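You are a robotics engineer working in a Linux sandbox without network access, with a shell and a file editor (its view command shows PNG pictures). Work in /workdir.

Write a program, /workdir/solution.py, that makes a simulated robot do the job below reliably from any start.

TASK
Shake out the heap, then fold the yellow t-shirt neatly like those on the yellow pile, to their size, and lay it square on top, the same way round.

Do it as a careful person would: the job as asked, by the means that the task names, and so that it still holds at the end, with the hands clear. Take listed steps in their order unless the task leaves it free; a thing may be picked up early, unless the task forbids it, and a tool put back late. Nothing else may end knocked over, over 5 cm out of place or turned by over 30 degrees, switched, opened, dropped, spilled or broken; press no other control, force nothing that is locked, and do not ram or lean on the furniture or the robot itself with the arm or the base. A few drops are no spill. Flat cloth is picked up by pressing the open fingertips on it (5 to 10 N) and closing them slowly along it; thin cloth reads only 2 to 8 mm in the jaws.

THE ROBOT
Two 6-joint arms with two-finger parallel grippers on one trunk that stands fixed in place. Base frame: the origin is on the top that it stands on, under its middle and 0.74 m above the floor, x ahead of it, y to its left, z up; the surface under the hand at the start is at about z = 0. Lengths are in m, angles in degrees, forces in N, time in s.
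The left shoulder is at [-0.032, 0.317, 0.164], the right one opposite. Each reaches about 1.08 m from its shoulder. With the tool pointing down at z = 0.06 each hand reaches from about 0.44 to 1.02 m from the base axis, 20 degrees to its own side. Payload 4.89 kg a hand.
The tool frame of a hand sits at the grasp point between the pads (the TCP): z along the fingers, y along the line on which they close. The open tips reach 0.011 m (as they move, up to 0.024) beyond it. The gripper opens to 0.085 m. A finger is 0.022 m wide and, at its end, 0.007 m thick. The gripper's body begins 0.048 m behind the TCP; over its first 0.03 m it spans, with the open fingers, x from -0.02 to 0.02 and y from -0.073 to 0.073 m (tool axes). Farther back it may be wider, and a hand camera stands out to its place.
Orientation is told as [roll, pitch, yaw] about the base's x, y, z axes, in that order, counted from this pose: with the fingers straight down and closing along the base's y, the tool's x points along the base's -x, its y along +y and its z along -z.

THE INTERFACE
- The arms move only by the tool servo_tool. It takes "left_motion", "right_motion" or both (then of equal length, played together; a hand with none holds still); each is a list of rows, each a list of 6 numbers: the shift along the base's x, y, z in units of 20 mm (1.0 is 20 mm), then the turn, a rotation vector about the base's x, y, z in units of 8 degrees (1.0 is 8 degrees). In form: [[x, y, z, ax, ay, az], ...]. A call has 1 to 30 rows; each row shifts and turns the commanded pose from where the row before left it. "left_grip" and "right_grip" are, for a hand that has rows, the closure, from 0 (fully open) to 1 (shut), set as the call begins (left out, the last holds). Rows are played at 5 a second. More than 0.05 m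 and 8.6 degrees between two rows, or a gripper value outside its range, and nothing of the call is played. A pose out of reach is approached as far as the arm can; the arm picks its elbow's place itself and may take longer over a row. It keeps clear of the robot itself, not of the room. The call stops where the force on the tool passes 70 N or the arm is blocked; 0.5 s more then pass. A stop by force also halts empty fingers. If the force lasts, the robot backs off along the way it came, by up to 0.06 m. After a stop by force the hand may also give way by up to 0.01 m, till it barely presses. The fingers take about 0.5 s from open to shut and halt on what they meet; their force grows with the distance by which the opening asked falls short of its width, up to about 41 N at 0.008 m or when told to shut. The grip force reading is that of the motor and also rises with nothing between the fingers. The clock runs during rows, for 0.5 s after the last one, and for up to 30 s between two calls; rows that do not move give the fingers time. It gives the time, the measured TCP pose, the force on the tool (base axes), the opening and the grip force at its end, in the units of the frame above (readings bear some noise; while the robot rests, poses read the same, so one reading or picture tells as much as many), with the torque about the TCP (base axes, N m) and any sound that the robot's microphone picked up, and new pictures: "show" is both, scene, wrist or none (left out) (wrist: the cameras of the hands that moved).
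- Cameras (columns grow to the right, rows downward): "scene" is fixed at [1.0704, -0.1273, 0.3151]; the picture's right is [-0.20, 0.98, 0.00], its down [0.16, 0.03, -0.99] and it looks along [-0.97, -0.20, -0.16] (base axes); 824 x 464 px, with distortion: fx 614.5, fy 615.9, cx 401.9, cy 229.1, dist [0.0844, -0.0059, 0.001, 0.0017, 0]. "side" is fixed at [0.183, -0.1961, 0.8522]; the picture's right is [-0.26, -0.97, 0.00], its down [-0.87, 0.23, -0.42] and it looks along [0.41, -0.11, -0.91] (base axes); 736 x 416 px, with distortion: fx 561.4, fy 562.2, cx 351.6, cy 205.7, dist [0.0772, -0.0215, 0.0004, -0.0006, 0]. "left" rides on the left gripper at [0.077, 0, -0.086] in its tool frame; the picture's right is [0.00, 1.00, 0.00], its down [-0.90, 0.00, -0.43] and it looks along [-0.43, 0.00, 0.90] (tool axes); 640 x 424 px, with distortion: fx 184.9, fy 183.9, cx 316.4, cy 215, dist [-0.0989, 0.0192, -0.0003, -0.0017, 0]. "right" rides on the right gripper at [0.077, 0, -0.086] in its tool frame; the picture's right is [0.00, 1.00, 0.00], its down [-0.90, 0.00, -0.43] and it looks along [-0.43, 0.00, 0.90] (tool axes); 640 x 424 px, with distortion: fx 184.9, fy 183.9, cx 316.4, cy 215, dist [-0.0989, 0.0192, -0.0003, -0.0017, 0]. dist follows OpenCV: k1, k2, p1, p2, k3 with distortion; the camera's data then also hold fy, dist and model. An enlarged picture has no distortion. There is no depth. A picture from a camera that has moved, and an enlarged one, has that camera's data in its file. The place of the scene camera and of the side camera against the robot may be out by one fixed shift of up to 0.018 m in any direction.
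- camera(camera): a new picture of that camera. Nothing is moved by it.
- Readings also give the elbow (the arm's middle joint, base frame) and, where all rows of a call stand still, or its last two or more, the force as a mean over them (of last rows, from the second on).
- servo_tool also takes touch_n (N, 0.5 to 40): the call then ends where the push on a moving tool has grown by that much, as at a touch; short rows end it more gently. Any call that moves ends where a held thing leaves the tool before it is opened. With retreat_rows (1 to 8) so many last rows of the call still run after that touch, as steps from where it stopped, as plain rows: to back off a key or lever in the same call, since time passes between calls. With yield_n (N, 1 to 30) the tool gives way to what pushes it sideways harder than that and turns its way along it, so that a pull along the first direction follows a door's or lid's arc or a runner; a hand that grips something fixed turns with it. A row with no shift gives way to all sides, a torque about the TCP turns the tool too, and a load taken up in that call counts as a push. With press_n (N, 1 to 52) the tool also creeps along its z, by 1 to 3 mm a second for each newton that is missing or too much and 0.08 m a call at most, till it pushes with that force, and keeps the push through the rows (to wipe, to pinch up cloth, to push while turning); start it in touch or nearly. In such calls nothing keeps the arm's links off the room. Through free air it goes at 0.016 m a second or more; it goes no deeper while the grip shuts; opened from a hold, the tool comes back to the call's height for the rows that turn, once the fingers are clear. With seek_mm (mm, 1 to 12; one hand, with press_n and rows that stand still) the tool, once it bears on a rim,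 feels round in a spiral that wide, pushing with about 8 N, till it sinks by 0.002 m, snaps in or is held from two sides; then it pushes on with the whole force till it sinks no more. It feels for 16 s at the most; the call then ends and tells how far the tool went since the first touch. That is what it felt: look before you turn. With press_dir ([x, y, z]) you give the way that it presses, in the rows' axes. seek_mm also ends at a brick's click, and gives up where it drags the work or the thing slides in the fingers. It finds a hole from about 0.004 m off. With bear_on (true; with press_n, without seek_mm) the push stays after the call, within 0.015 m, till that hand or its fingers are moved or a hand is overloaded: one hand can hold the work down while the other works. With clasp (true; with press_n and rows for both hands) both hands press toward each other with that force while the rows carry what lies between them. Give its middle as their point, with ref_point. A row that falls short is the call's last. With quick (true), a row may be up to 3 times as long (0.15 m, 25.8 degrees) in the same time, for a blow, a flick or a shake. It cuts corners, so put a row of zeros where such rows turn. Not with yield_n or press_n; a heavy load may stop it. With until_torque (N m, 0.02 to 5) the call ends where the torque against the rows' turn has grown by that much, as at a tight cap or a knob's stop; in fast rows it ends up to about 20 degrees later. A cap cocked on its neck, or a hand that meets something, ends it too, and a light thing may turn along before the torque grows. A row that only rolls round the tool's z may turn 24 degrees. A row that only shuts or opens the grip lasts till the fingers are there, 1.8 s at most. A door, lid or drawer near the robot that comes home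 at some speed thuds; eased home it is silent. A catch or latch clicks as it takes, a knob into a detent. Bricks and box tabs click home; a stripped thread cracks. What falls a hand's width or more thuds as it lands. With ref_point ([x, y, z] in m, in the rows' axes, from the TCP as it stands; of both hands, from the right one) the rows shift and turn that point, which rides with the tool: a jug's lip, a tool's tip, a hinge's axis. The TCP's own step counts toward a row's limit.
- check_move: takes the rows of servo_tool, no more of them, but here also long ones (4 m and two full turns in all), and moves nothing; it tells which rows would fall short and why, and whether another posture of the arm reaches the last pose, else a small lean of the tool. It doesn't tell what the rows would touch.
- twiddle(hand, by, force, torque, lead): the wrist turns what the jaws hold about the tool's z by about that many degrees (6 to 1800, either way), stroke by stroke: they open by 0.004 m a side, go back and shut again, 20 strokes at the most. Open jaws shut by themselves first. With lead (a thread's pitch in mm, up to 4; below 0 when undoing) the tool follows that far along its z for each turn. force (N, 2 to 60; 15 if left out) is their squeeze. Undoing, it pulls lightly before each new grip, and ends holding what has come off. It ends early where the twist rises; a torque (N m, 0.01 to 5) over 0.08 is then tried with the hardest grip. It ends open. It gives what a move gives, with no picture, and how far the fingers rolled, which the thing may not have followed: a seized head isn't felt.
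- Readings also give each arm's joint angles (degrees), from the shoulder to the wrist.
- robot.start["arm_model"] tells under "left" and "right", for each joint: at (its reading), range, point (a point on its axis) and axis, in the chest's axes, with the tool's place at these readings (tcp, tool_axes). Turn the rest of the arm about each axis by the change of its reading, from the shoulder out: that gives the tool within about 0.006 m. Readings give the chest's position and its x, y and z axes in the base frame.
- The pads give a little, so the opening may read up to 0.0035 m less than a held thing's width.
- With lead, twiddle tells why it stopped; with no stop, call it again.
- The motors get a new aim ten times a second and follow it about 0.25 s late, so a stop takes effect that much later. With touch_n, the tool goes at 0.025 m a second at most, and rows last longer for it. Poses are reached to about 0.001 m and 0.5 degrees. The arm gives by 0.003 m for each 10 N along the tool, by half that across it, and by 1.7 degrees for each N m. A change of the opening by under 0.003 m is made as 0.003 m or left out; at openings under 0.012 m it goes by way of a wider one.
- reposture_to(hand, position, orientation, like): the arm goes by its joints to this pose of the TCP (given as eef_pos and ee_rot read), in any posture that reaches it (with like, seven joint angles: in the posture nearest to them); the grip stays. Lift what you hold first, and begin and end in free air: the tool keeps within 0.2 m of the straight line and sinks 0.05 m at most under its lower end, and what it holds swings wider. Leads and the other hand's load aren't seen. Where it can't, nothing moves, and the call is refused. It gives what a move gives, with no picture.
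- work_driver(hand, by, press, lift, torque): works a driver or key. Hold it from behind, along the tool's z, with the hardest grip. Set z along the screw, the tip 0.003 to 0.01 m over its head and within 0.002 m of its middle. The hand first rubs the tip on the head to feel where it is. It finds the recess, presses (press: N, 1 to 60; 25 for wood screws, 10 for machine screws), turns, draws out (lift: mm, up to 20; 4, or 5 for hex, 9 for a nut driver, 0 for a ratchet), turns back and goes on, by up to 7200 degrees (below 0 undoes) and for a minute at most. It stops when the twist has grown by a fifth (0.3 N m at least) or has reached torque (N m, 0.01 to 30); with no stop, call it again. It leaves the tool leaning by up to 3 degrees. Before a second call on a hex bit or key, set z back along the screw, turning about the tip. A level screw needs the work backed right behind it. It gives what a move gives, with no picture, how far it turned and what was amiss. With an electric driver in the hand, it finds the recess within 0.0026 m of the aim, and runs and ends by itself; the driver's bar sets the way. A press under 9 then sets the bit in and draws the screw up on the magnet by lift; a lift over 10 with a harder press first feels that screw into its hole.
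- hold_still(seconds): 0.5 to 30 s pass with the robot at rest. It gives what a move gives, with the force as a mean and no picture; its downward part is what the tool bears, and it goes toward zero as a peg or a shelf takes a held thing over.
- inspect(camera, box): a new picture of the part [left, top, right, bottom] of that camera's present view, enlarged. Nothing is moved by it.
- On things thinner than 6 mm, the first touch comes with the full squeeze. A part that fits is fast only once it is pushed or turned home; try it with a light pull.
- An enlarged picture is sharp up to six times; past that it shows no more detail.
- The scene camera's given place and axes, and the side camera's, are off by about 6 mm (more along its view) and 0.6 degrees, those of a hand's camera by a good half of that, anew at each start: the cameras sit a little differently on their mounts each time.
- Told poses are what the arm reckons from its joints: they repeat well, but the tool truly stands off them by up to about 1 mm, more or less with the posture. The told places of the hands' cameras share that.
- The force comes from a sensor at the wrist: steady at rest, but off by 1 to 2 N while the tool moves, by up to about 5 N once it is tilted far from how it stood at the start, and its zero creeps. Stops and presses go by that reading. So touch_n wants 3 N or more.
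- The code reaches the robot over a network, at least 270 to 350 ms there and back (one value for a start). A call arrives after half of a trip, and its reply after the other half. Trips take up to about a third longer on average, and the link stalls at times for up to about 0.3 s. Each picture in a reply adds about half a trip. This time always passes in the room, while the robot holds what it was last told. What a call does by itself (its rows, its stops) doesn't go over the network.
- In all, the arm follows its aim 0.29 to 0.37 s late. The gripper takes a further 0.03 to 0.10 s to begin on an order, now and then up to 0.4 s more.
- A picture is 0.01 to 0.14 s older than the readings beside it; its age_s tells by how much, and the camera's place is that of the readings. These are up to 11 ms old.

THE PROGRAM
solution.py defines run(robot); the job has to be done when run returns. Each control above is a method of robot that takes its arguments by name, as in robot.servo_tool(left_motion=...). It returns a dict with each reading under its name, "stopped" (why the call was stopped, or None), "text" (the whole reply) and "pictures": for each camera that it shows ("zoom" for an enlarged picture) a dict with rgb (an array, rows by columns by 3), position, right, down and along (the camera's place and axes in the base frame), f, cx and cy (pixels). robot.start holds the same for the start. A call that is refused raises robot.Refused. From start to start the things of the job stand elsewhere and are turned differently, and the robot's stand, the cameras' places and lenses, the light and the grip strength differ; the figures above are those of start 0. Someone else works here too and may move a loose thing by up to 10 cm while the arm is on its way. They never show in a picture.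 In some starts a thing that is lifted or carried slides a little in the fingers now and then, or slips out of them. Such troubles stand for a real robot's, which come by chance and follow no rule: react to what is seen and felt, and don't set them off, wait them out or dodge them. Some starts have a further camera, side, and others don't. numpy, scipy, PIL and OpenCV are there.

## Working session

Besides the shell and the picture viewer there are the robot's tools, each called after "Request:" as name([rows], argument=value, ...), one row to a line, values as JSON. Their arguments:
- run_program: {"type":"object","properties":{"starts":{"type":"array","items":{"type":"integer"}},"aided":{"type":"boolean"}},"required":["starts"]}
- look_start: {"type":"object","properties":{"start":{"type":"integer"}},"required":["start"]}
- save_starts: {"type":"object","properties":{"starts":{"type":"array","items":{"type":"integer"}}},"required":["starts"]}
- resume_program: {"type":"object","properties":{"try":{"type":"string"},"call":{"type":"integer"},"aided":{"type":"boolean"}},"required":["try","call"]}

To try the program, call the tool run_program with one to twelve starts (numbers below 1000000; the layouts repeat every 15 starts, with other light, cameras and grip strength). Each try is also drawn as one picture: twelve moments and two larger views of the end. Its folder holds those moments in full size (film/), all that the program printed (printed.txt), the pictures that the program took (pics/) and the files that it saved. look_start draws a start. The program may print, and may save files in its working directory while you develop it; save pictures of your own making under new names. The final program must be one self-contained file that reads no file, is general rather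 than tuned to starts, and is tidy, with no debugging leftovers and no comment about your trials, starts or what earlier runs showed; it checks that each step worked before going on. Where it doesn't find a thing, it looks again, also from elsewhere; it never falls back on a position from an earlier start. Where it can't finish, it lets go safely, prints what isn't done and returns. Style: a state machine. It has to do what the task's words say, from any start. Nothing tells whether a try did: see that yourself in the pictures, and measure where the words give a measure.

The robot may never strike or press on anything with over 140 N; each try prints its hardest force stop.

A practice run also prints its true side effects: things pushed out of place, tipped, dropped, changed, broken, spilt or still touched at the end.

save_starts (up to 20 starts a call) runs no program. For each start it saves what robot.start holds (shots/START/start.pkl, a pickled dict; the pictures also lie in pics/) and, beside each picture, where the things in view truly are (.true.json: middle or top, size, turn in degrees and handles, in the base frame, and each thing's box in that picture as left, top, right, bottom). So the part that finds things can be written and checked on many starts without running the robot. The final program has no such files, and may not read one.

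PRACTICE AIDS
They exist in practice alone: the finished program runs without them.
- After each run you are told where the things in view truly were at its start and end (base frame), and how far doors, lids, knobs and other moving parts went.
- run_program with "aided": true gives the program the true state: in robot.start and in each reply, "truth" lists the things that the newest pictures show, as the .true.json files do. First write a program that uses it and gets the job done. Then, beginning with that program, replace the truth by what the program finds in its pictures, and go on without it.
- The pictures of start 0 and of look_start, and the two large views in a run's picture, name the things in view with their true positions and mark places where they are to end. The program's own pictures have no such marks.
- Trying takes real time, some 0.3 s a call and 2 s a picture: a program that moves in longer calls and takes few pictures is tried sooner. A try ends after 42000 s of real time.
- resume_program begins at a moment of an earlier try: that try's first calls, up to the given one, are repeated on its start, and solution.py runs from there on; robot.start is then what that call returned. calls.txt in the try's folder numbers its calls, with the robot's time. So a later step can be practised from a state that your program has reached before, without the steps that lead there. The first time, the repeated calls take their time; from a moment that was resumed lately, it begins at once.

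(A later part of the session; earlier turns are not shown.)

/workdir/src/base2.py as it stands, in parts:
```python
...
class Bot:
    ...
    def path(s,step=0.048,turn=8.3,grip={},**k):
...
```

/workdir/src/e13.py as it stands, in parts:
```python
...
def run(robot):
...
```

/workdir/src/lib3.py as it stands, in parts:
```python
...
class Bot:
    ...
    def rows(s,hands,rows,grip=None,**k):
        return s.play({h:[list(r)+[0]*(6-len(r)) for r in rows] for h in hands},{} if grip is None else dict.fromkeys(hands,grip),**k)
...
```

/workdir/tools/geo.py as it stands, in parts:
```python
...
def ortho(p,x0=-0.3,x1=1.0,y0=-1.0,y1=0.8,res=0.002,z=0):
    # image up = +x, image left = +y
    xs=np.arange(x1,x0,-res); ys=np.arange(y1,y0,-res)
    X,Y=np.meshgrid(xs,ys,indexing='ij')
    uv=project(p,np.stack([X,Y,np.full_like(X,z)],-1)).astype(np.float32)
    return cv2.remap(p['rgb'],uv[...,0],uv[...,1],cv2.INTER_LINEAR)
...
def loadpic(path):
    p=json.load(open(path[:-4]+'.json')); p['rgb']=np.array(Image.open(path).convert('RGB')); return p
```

```bash
cd /workdir; ls runs runs/015_start9 runs/015_start9/pics; cat runs/015_start9/log.txt | cut -c1-230 | grep -v TRUTH | head -90
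```

```text
runs:
003_start9
004_start9
005_start10
005_start11
005_start12
005_start9
006_start10
006_start11
006_start12
006_start13
006_start5
006_start9
007_start1
007_start10
007_start11
007_start12
007_start13
007_start14
007_start3
007_start4
007_start5
007_start7
007_start8
007_start9
008_start14
009_start14
010_start14
011_start14
012_start14
013_start14
014_start14
015_start10
015_start11
015_start12
015_start13
015_start14
015_start3
015_start4
015_start9
016_start15
016_start16
016_start17
016_start18
016_start19
016_start20
016_start21
016_start22
016_start23
016_start24
016_start25
016_start26
017_start27
017_start28
017_start29
017_start30
017_start32
017_start37
017_start45
017_start47
017_start52
017_start60
017_start67
017_start75
018_start11
019_start9
020_start14

runs/015_start9:
calls.txt
film
film.png
log.txt
pics
printed.txt
solution.py

runs/015_start9/pics:
000_left.json
000_left.png
000_right.json
000_right.png
000_scene.json
000_scene.png
000_side.json
000_side.png
002_zoom.json
002_zoom.png
014_zoom.json
014_zoom.png
028_zoom.json
028_zoom.png
040_zoom.json
040_zoom.png
054_zoom.json
054_zoom.png
066_zoom.json
066_zoom.png
076_zoom.json
076_zoom.png
085_zoom.json
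085_zoom.png
093_zoom.json
093_zoom.png
100_left.json
100_left.png
100_right.json
100_right.png
100_scene.json
100_scene.png
101_left.json
101_left.png
101_right.json
101_right.png
106_zoom.json
106_zoom.png
variant 0
#1 t=1.5  l=[0.434,0.415,0.363] [0,0,0] w=0.0853 F=[0,1,0] r=[0.42,-0.005,0.25] [0,0,0] w=0.0853 F=[0,0,0]
#2 inspect
#3 t=5.7  l=[0.457,0.49,0.025] [0,0,-74] w=0.0476 F=[-1,-1,6] r=[0.42,-0.45,0.3] [0,0,0] w=0.0853 F=[0,0,0]
#4 t=11.6  l=[0.457,0.49,0.028] [0,0,-74] w=0.0031 F=[-2,0,7] r=[0.42,-0.45,0.3] [0,0,0] w=0.0853 F=[0,0,0]
#5 t=15.4  l=[0.46,0.359,0.555] [0,0,0] w=0.0031 F=[0,0,-1] r=[0.42,-0.45,0.3] [0,0,0] w=0.0853 F=[0,0,0]
#6 t=17.8  l=[0.46,0.359,0.554] [0,0,0] w=0.0031 F=[0,0,0] r=[0.42,-0.45,0.3] [0,0,0] w=0.0853 F=[0,0,0]
#7 t=21.8  l=[0.46,-0.1,0.035] [0,0,0] w=0.0031 F=[0,1,0] r=[0.42,-0.45,0.3] [0,0,0] w=0.0853 F=[0,0,0]
#8 t=23.9  l=[0.46,-0.101,0.095] [0,0,0] w=0.0354 F=[0,1,0] r=[0.42,-0.45,0.3] [0,0,0] w=0.0853 F=[0,0,0]
#9 t=26.9  l=[0.456,0.099,0.455] [0,0,0] w=0.0853 F=[0,0,0] r=[0.419,-0.32,0.25] [0,0,0] w=0.0853 F=[0,0,0]
#10 inspect
line [ 0.456 -0.108] [0.488 0.344] 0.4531313275420273
#11 t=31.3  l=[0.485,0.328,0.024] [0,0,-11] w=0.0473 F=[-1,1,2] r=[0.46,-0.092,0.024] [0,0,-13] w=0.0476 F=[-1,0,6]
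#12 t=32.9  l=[0.485,0.328,0.023] [0,0,-11] w=0.0476 F=[-2,1,6] r=[0.459,-0.093,0.024] [0,0,-13] w=0.0476 F=[0,1,7]
#13 t=35.9  l=[0.486,0.327,0.026] [0,0,-11] w=0.0037 F=[0,-2,8] r=[0.46,-0.092,0.027] [1,0,-13] w=0.0051 F=[0,2,8]
#14 t=39.0  l=[0.489,0.316,0.384] [0,0,-8] w=0.0037 F=[0,-1,-1] r=[0.489,-0.097,0.384] [0,0,-9] w=0.0051 F=[0,1,0]
#15 t=41.0 stopped in row 5 (right hand): the force on the tool changed l=[0.489,0.33,0.384] [0,0,-8] w=0.0037 F=[0,-3,0] r=[0.49,-0.112,0.384] [0,0,-9] w=0.0051 F=[0,3,-1]
#16 t=42.9  l=[0.49,0.33,0.384] [0,0,-8] w=0.0037 F=[0,-4,1] r=[0.49,-0.112,0.384] [0,0,-9] w=0.0051 F=[0,4,0]
#17 t=47.1  l=[0.329,0.326,0.032] [0,0,-8] w=0.0037 F=[0,-2,1] r=[0.33,-0.106,0.033] [0,0,-9] w=0.0051 F=[0,2,1]
#18 t=49.1  l=[0.33,0.326,0.093] [0,0,-8] w=0.0357 F=[0,0,0] r=[0.33,-0.106,0.092] [0,0,-9] w=0.0354 F=[0,0,0]
#19 t=52.2  l=[0.455,0.101,0.454] [0,0,0] w=0.0847 F=[-1,1,0] r=[0.42,-0.32,0.25] [0,0,0] w=0.0354 F=[0,1,0]
#20 inspect
see 0.0018 0.0102 [-0.08   0.289] 86 hem dir -2.1586915642191937 neck dir -6.959056820069589
#21 t=56.5  l=[0.583,0.239,0.025] [0,0,-2] w=0.0394 F=[0,1,4] r=[0.572,-0.045,0.025] [0,0,-2] w=0.0401 F=[0,0,3]
#22 t=62.5  l=[0.583,0.239,0.026] [0,0,-2] w=0.0031 F=[0,-2,7] r=[0.572,-0.043,0.026] [0,0,-2] w=0.0044 F=[1,3,7]
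#23 t=65.7  l=[0.479,0.221,0.474] [0,0,0] w=0.0031 F=[0,0,-1] r=[0.479,-0.043,0.472] [0,0,0] w=0.0041 F=[0,0,0]
#24 t=67.6 stopped in row 6 (left hand): the force on the tool changed  l=[0.48,0.237,0.473] [0,0,0] w=0.0031 F=[0,-3,0] r=[0.479,-0.058,0.473] [0,0,0] w=0.0041 F=[0,4,0]
#25 t=69.6  l=[0.48,0.237,0.474] [0,0,0] w=0.0031 F=[0,-5,0] r=[0.48,-0.059,0.472] [0,0,0] w=0.0041 F=[0,4,0]
#26 t=74.6  l=[0.274,0.232,0.032] [0,0,0] w=0.0031 F=[0,-2,1] r=[0.274,-0.053,0.032] [0,0,0] w=0.0041 F=[1,2,0]
#27 t=76.5  l=[0.275,0.232,0.092] [0,0,0] w=0.0354 F=[0,0,0] r=[0.275,-0.052,0.092] [0,0,0] w=0.0347 F=[0,0,0]
#28 t=79.5  l=[0.455,0.1,0.453] [0,0,0] w=0.0853 F=[0,0,0] r=[0.419,-0.321,0.25] [0,0,0] w=0.0347 F=[0,1,0]
#29 inspect
see 0.004 0.004 [0.007 0.383] 603 hem dir 179.34586851067058 neck dir -179.06202781788485
#30 t=83.5  l=[0.272,0.233,0.026] [0,0,0] w=0.0408 F=[-1,0,11] r=[0.269,-0.049,0.026] [0,0,0] w=0.0405 F=[-1,0,8]
#31 t=86.1  l=[0.273,0.233,0.028] [0,0,0] w=0.0031 F=[1,-3,6] r=[0.27,-0.047,0.028] [0,0,0] w=0.0037 F=[0,5,7]
#32 t=89.4  l=[0.459,0.222,0.475] [0,0,0] w=0.0031 F=[0,-1,0] r=[0.46,-0.043,0.474] [0,0,0] w=0.0037 F=[0,1,-1]
#33 t=91.1 stopped in row 4 (right hand): the force on the tool changed l=[0.459,0.231,0.475] [0,0,0] w=0.0031 F=[1,-3,0] r=[0.461,-0.052,0.474] [0,0,0] w=0.0037 F=[0,3,0]
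#34 t=93.1  l=[0.459,0.231,0.475] [0,0,0] w=0.0031 F=[0,-3,0] r=[0.46,-0.052,0.474] [0,0,0] w=0.0037 F=[-1,4,0]
#35 t=97.9  l=[0.666,0.227,0.032] [0,0,0] w=0.0031 F=[0,-1,0] r=[0.665,-0.046,0.032] [0,0,0] w=0.0037 F=[-1,1,2]
#36 t=100.0  l=[0.666,0.227,0.092] [0,0,0] w=0.0354 F=[-1,0,0] r=[0.665,-0.047,0.092] [0,0,0] w=0.0357 F=[0,0,0]
#37 t=103.9  l=[0.457,0.101,0.454] [0,0,0] w=0.0853 F=[0,1,0] r=[0.421,-0.321,0.249] [0,0,0] w=0.0357 F=[0,1,0]
#38 inspect
see 0.0037 0.0015 [0.023 0.393] 0 hem dir 2.2177180518154676 neck dir 15.774672259931851
NO ROOM {('right', 'wall'): -0.002}
NO ROOM {('right', 'wall'): np.float64(-0.002)}
#39 t=108.4  l=[0.666,0.228,0.025] [0,0,2] w=0.0401 F=[-1,0,4] r=[0.678,-0.056,0.027] [0,0,2] w=0.0408 F=[-2,1,7]
#40 t=109.7  l=[0.667,0.227,0.026] [0,-1,2] w=0.0031 F=[-1,-2,8] r=[0.678,-0.055,0.029] [0,0,2] w=0.0031 F=[1,4,9]
#41 t=113.3  l=[0.458,0.222,0.474] [0,0,0] w=0.0027 F=[0,0,-1] r=[0.459,-0.042,0.472] [0,0,0] w=0.0031 F=[0,0,0]
#42 t=115.2 stopped in row 5 (right hand): the force on the tool changed l=[0.459,0.236,0.474] [0,0,0] w=0.0031 F=[0,-2,0] r=[0.459,-0.056,0.472] [0,0,0] w=0.0031 F=[0,3,0]
#43 t=117.1  l=[0.458,0.236,0.474] [0,0,0] w=0.0031 F=[0,-3,0] r=[0.459,-0.056,0.472] [0,0,0] w=0.0031 F=[0,3,0]
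#44 t=122.1  l=[0.665,0.231,0.032] [0,0,0] w=0.0027 F=[0,-1,1] r=[0.665,-0.05,0.032] [0,0,0] w=0.0031 F=[0,1,0]
#45 t=124.9  l=[0.665,0.231,0.092] [0,0,0] w=0.0347 F=[0,0,0] r=[0.665,-0.051,0.091] [0,0,0] w=0.0354 F=[0,0,0]
#46 t=128.8  l=[0.458,0.101,0.453] [0,0,0] w=0.0853 F=[0,0,0] r=[0.42,-0.321,0.25] [0,0,0] w=0.0354 F=[0,0,0]
#47 inspect
see 0.004 0.0013 [0.007 0.422] 0 hem dir 0.8289938177749936 neck dir 4.093941437268517
side [(np.float64(0.218), np.float64(0.12513560378106556)), (np.float64(0.13499999999999998), np.float64(0.40213202979220525))]
#48 t=133.0  l=[0.671,-0.046,0.025] [0,0,3] w=0.0357 F=[0,0,3] r=[0.397,-0.144,0.025] [0,0,3] w=0.0354 F=[0,1,4]
#49 t=134.5  l=[0.671,-0.046,0.025] [0,0,3] w=0.0357 F=[-1,0,6] r=[0.397,-0.144,0.025] [0,0,3] w=0.0354 F=[-1,0,6]
#50 t=140.5  l=[0.672,-0.045,0.026] [1,0,3] w=0.0037 F=[0,2,7] r=[0.397,-0.144,0.026] [0,0,3] w=0.0048 F=[1,0,7]
#51 t=143.8  l=[0.659,0.019,0.03] [-35,-15,3] w=0.0037 F=[-1,0,0] r=[0.384,0.086,0.031] [-35,0,3] w=0.0027 F=[3,-1,1]
#52 t=146.7  l=[0.65,0.038,0.083] [-35,-15,3] w=0.0303 F=[-1,0,0] r=[0.383,0.106,0.085] [-35,0,3] w=0.0299 F=[3,-1,0]
[0.0048, 0.0037]
#53 t=151.6  l=[0.454,0.1,0.453] [0,0,0] w=0.0853 F=[0,0,0] r=[0.42,-0.321,0.249] [0,0,0] w=0.0299 F=[0,0,0]
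#54 inspect
strip 0.0014 0.427 [(np.float64(0.093), np.float64(0.144)), (np.float64(0.098), np.float64(0.192)), (np.float64(0.102), np.float64(0.155)), (np.float64(0.106), np.float64(0.15)), (np.float64(0.097), np.float64(0.143))]
side [(np.float64(0.18), np.float64(0.10897377165887344)), (np.float64(0.131), np.float64(0.407))]
#55 t=156.5  l=[0.36,0.253,0.026] [0,0,3] w=0.036 F=[-2,0,8] r=[0.66,0.22,0.025] [0,0,3] w=0.0354 F=[0,0,3]
#56 t=158.1  l=[0.36,0.253,0.026] [0,0,3] w=0.036 F=[-1,0,8] r=[0.66,0.22,0.025] [0,0,3] w=0.0354 F=[-1,0,6]
#57 t=160.0  l=[0.36,0.252,0.027] [0,0,3] w=0.0037 F=[1,-2,7] r=[0.661,0.22,0.026] [0,0,3] w=0.0027 F=[-1,-1,8]
#58 t=163.0  l=[0.368,0.099,0.031] [35,0,3] w=0.0037 F=[1,0,1] r=[0.658,0.164,0.03] [34,-15,3] w=0.0027 F=[-1,0,0]
#59 t=165.1  l=[0.369,0.08,0.086] [35,0,3] w=0.0303 F=[1,0,0] r=[0.652,0.144,0.084] [34,-15,3] w=0.0299 F=[-2,0,0]
[0.0037, 0.0027]
#60 t=168.7  l=[0.454,0.102,0.454] [0,0,0] w=0.0847 F=[-1,0,0] r=[0.419,-0.321,0.25] [0,-1,0] w=0.0299 F=[0,1,0]
#61 inspect
strip 0.0016 0.429 [(np.float64(0.094), np.float64(0.094)), (np.float64(0.098), np.float64(0.097)), (np.float64(0.099), np.float64(0.1)), (np.float64(0.1), np.float64(0.105)), (np.float64(0.089), np.float64(0.106))]
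NO ROOM {('left', 'wall'): -0.011, ('right', 'wall'): -0.02}
NO ROOM {('left', 'wall'): np.float64(-0.011), ('right', 'wall'): np.float64(-0.02)}
#62 t=173.3  l=[0.672,0.177,0.027] [0,0,-84] w=0.0401 F=[0,0,3] r=[0.682,0.024,0.027] [0,0,93] w=0.0401 F=[0,0,2]
#63 t=174.9  l=[0.672,0.177,0.026] [0,0,-84] w=0.0401 F=[0,0,7] r=[0.682,0.024,0.026] [0,0,93] w=0.0405 F=[0,1,8]
#64 t=176.5  l=[0.672,0.176,0.028] [0,0,-84] w=0.0037 F=[1,0,7] r=[0.681,0.024,0.028] [0,0,93] w=0.0031 F=[-1,0,9]
#65 t=181.0  l=[0.328,0.141,0.04] [25,0,-84] w=0.0037 F=[1,0,0] r=[0.336,0.005,0.04] [-25,0,93] w=0.0031 F=[1,-1,1]
#66 t=183.1  l=[0.313,0.14,0.097] [25,0,-84] w=0.0296 F=[1,0,-1] r=[0.321,0.004,0.097] [-25,0,93] w=0.0299 F=[1,-1,0]
[0.0031, 0.0037]
#67 t=186.7  l=[0.455,0.101,0.452] [0,0,0] w=0.0853 F=[0,0,0] r=[0.419,-0.32,0.248] [0,0,0] w=0.0299 F=[0,0,0]
#68 inspect
packet 0.0014 0.234 [(np.float64(0.094), np.float64(0.094)), (np.float64(0.096), np.float64(0.099)), (np.float64(0.096), np.float64(0.103)), (np.float64(0.094), np.float64(0.108))]
carry turn -6.099742654950887
#69 t=191.8  l=[0.308,0.148,0.031] [0,0,-87] w=0.0456 F=[0,1,4] r=[0.316,-0.003,0.031] [0,0,93] w=0.0452 F=[0,0,2]
#70 t=193.4  l=[0.309,0.148,0.029] [1,0,-87] w=0.0456 F=[0,1,6] r=[0.317,-0.003,0.028] [-1,0,93] w=0.0456 F=[0,-1,6]
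#71 t=196.0  l=[0.308,0.148,0.031] [1,0,-87] w=0.0031 F=[0,0,9] r=[0.318,-0.003,0.031] [-1,0,93] w=0.0044 F=[1,0,10]
```

```bash
cd /workdir; cat tools/m5.py tools/geo.py; cat start0/pics/000_scene.json | head -40
```

```text
import sys,glob;sys.path.insert(0,'tools')
from geo import *
# usage: m5.py run n [x0 x1 y0 y1 res]
d=sys.argv[1]; n=int(sys.argv[2]); box=[float(v) for v in sys.argv[3:]] or [0.1,0.72,-0.25,0.42,0.0014]
ims=[ortho(loadpic(f),*box) for f in sorted(glob.glob(f'runs/{d}/pics/*_zoom.png'))[-n:]]
k=min(4,len(ims))
while len(ims)%k: ims.append(ims[0]*0)
Image.fromarray(np.vstack([np.hstack(ims[i:i+k]) for i in range(0,len(ims),k)])).save('view/o.png')
import numpy as np,cv2,pickle,json
from PIL import Image
def project(p,P):
    P=np.asarray(P,float); d=P-np.asarray(p['position'])
    z=d@np.asarray(p['along']); zz=np.where(z>1e-3,z,1e-3)
    x=d@np.asarray(p['right'])/zz; y=d@np.asarray(p['down'])/zz
    ok=z>1e-3
    r2=x*x+y*y
    if 'dist' in p and p['dist'] is not None:
        k1,k2,p1,p2,k3=p['dist']
        ok&=r2<9
        s=1+k1*r2+k2*r2*r2+k3*r2**3
        x,y=x*s+2*p1*x*y+p2*(r2+2*x*x),y*s+p1*(r2+2*y*y)+2*p2*x*y
    u=p['f']*x+p['cx']; v=p.get('fy',p['f'])*y+p['cy']
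    return np.stack([np.where(ok,u,-1e4),np.where(ok,v,-1e4)],-1)
def ortho(p,x0=-0.3,x1=1.0,y0=-1.0,y1=0.8,res=0.002,z=0):
    # image up = +x, image left = +y
    xs=np.arange(x1,x0,-res); ys=np.arange(y1,y0,-res)
    X,Y=np.meshgrid(xs,ys,indexing='ij')
    uv=project(p,np.stack([X,Y,np.full_like(X,z)],-1)).astype(np.float32)
    return cv2.remap(p['rgb'],uv[...,0],uv[...,1],cv2.INTER_LINEAR)
def grid(im,x0=-0.3,x1=1.0,y0=-1.0,y1=0.8,res=0.002,step=0.1):
    im=im.copy()
    for x in np.arange(np.ceil(x0/step)*step,x1+1e-6,step):
        r=int(round((x1-x)/res)); ov=im.copy(); cv2.line(ov,(0,r),(im.shape[1],r),(0,255,255),1); im=cv2.addWeighted(ov,.3,im,.7,0); cv2.putText(im,f'{x:.1f}',(0,r),0,.4,(255,0,0))
    for y in np.arange(np.ceil(y0/step)*step,y1+1e-6,step):
        c=int(round((y1-y)/res)); ov=im.copy(); cv2.line(ov,(c,0),(c,im.shape[0]),(0,255,255),1); im=cv2.addWeighted(ov,.3,im,.7,0); cv2.putText(im,f'{y:.1f}',(c,12),0,.4,(255,0,0))
    return im
def loadpic(path):
    p=json.load(open(path[:-4]+'.json')); p['rgb']=np.array(Image.open(path).convert('RGB')); return p
{"position": [1.0704, -0.1273, 0.3151], "right": [-0.2034, 0.9791, 0.0], "down": [0.1562, 0.0325, -0.9872], "along": [-0.9666, -0.2008, -0.1596], "f": 614.5, "cx": 401.9, "cy": 229.1, "fy": 615.9, "dist": [0.0844, -0.0059, 0.001, 0.0017, 0], "model": "radial", "age_s": 0.047}
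```

```bash
cd /workdir; python tools/m5.py 015_start9 10 0.0 0.72 -0.35 0.55 0.0022
```

```text
(no output)
```

View /workdir/view/o.png

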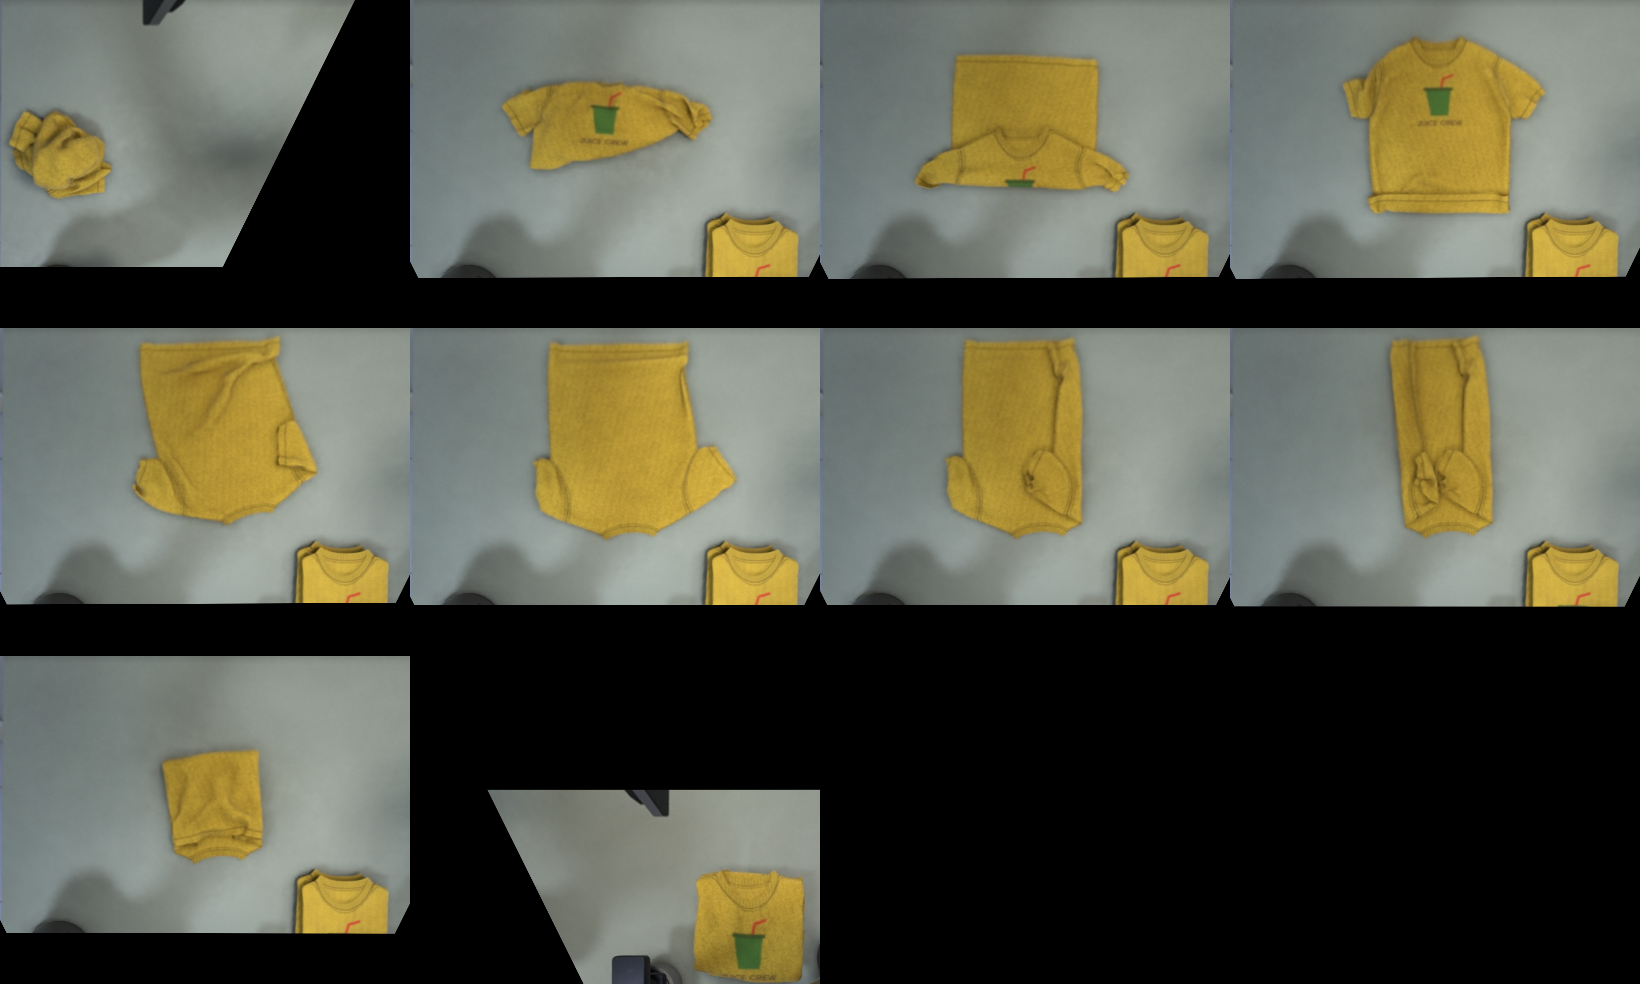

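View /workdir/runs/015_start9/film.png

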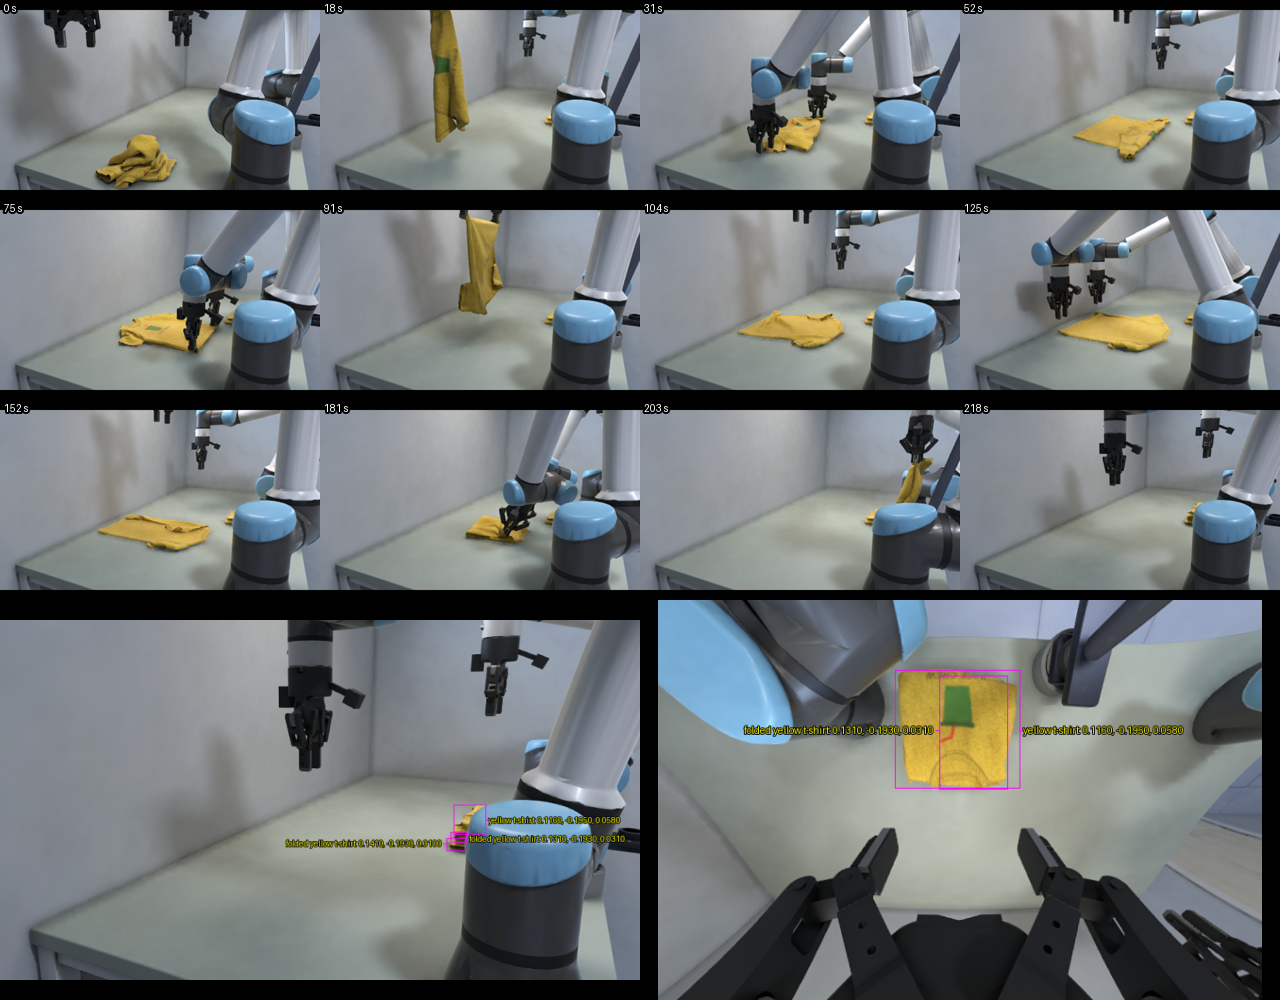

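```bash
cd /workdir; cat > tools/m6.py <<'EOF'
import sys,glob;sys.path.insert(0,'tools')
from geo import *
# usage: m6.py out first n res run... : one row per run
out=sys.argv[1]; a=int(sys.argv[2]); n=int(sys.argv[3]); res=float(sys.argv[4]); rows=[]
for d in sys.argv[5:]:
    ims=[]
    for f in sorted(glob.glob(f'runs/{d}/pics/*_zoom.png'))[a:a+n]:
        p=loadpic(f); P=np.array(p['position']); A=np.array(p['along']); c=P-A*P[2]/A[2]
        im=ortho(p,c[0]-0.3,c[0]+0.3+1e-6,c[1]-0.33,c[1]+0.33+1e-6,res); im=im[:int(0.6/res),:int(0.66/res)].copy()
        cv2.putText(im,d[4:].replace('start','')+':'+f.split('/')[-1][:3],(2,12),0,.45,(255,0,0)); ims.append(im)
    while len(ims)<n: ims.append(np.zeros((int(0.6/res),int(0.66/res),3),np.uint8))
    rows.append(np.hstack(ims))
Image.fromarray(np.vstack(rows)).save(out)
EOF
python tools/m6.py view/o.png 0 8 0.003 015_start3 015_start4 015_start10 015_start11 015_start12 015_start13 015_start14; for s in 3 4 10 11 12 13 14; do echo == $s; grep -E '^(see|line|NO)' runs/015_start$s/log.txt | cut -c1-110; done
```

```text
== 3
line [ 0.45 -0.12] [0.39  0.326] 0.4500177774266257
see 0.0018 0.0096 [0.091 0.029] 121 hem dir -5.316289628615607 neck dir 162.36681306330343
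see 0.0017 0.0028 [-0.     0.401] 657 hem dir -179.44879395693283 neck dir 179.9834923845774
see 0.003 0.0024 [-0.003  0.382] 0 hem dir 2.337882389957407 neck dir -0.7597552850336953
NO ROOM {('right', 'wall'): -0.006}
NO ROOM {('right', 'wall'): np.float64(-0.006)}
see 0.0038 0.0021 [-0.007  0.387] 0 hem dir 1.3342950788626187 neck dir -1.0968499717396611
== 4
line [ 0.458 -0.118] [0.556 0.342] 0.47032329306552534
see 0.0097 0.002 [-0.086  0.214] 596 hem dir -179.59307647667512 neck dir 133.53305823405682
see 0.0046 0.0097 [-0.003  0.363] 0 hem dir 3.4197179967175937 neck dir -5.796938225574091
line [ 0.454 -0.118] [0.532 0.372] 0.49616932593621704
see 0.0107 0.0053 [0.056 0.196] 0 hem dir 179.7567692372264 neck dir -142.8827655588252
line [ 0.458 -0.124] [0.538 0.36 ] 0.49056701886694337
see 0.0108 0.0043 [0.025 0.196] 0 hem dir 179.34098127001715 neck dir -143.66836159916087
== 10
line [ 0.462 -0.122] [0.572 0.348] 0.48270073544588676
see 0.0085 0.0023 [-0.087  0.209] 542 hem dir -173.0746437941856 neck dir 135.75762291906017
see 0.0055 0.0091 [-0.01   0.366] 0 hem dir 2.783226051064475 neck dir -7.775476891664417
line [ 0.46  -0.114] [0.526 0.384] 0.5023544565344275
see 0.0101 0.0036 [0.045 0.202] 0 hem dir -179.278208519001 neck dir -140.24014014375155
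see 0.0034 0.0048 [-0.015  0.425] 582 hem dir 179.55987986813943 neck dir -179.80157126008254
== 11
line [ 0.46  -0.116] [0.514 0.344] 0.4631587200949584
see 0.0107 0.0027 [-0.078  0.214] 520 hem dir -178.2753598769201 neck dir 136.4710039171252
see 0.0034 0.0079 [-0.082  0.378] 0 hem dir 2.389846088260102 neck dir 12.392244664563387
see 0.0021 0.0025 [-0.007  0.436] 0 hem dir -0.2979476483532118 neck dir -0.8384334442154943
NO ROOM {('left', 'wall'): -0.015, ('right', 'wall'): -0.016}
NO ROOM {('left', 'wall'): np.float64(-0.015), ('right', 'wall'): np.float64(-0.016)}
== 12
line [ 0.464 -0.112] [0.506 0.336] 0.44996444303966954
see 0.0012 0.0094 [-0.087  0.286] 173 hem dir -3.109414669731752 neck dir -10.716734713867961
see 0.003 0.0027 [-0.006  0.384] 636 hem dir 179.7071196814391 neck dir 177.77935519877232
see 0.0066 0.0033 [0.002 0.353] 0 hem dir 0.5492361054931376 neck dir 0.5539953049091095
see 0.0013 0.0013 [0.013 0.429] 0 hem dir 1.7909188026864398 neck dir 3.5487648880120726
NO ROOM {('left', 'wall'): -0.019, ('right', 'wall'): -0.025}
NO ROOM {('left', 'wall'): np.float64(-0.019), ('right', 'wall'): np.float64(-0.025)}
== 13
line [ 0.458 -0.118] [0.496 0.338] 0.4575805939941072
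see 0.002 0.008 [-0.063  0.022] 289 hem dir -0.46109637476622534 neck dir -170.5921242464196
see 0.0024 0.0021 [0.004 0.404] 654 hem dir -178.90175547300717 neck dir -179.72184039354164
see 0.0021 0.0027 [-0.014  0.368] 0 hem dir -0.4129977209425987 neck dir -3.280250520177462
NO ROOM {('left', 'wall'): -0.003, ('right', 'wall'): -0.001}
NO ROOM {('left', 'wall'): np.float64(-0.003), ('right', 'wall'): np.float64(-0.001)}
see 0.0025 0.0017 [-0.012  0.372] 0 hem dir -1.3531092447138067 neck dir -3.8011641787843047
== 14
line [ 0.442 -0.132] [0.486 0.328] 0.4620995563728665
see 0.0013 0.0084 [-0.062  0.021] 164 hem dir 0.010819191390836843 neck dir -171.16497938708363
see 0.0028 0.0031 [-0.002  0.39 ] 636 hem dir 179.9291176263011 neck dir 179.3115691232571
see 0.0071 0.0019 [-0.01   0.379] 0 hem dir 0.3158124829638427 neck dir -1.1964513250036415
see 0.0017 0.0035 [0.002 0.432] 0 hem dir 1.0612233729183973 neck dir 0.5027832896503125
NO ROOM {('left', 'wall'): -0.001}
NO ROOM {('left', 'wall'): np.float64(-0.001)}
NO ROOM {('left', 'wall'): -0.021, ('right', 'wall'): -0.022}
NO ROOM {('left', 'wall'): np.float64(-0.021), ('right', 'wall'): np.float64(-0.022)}
```

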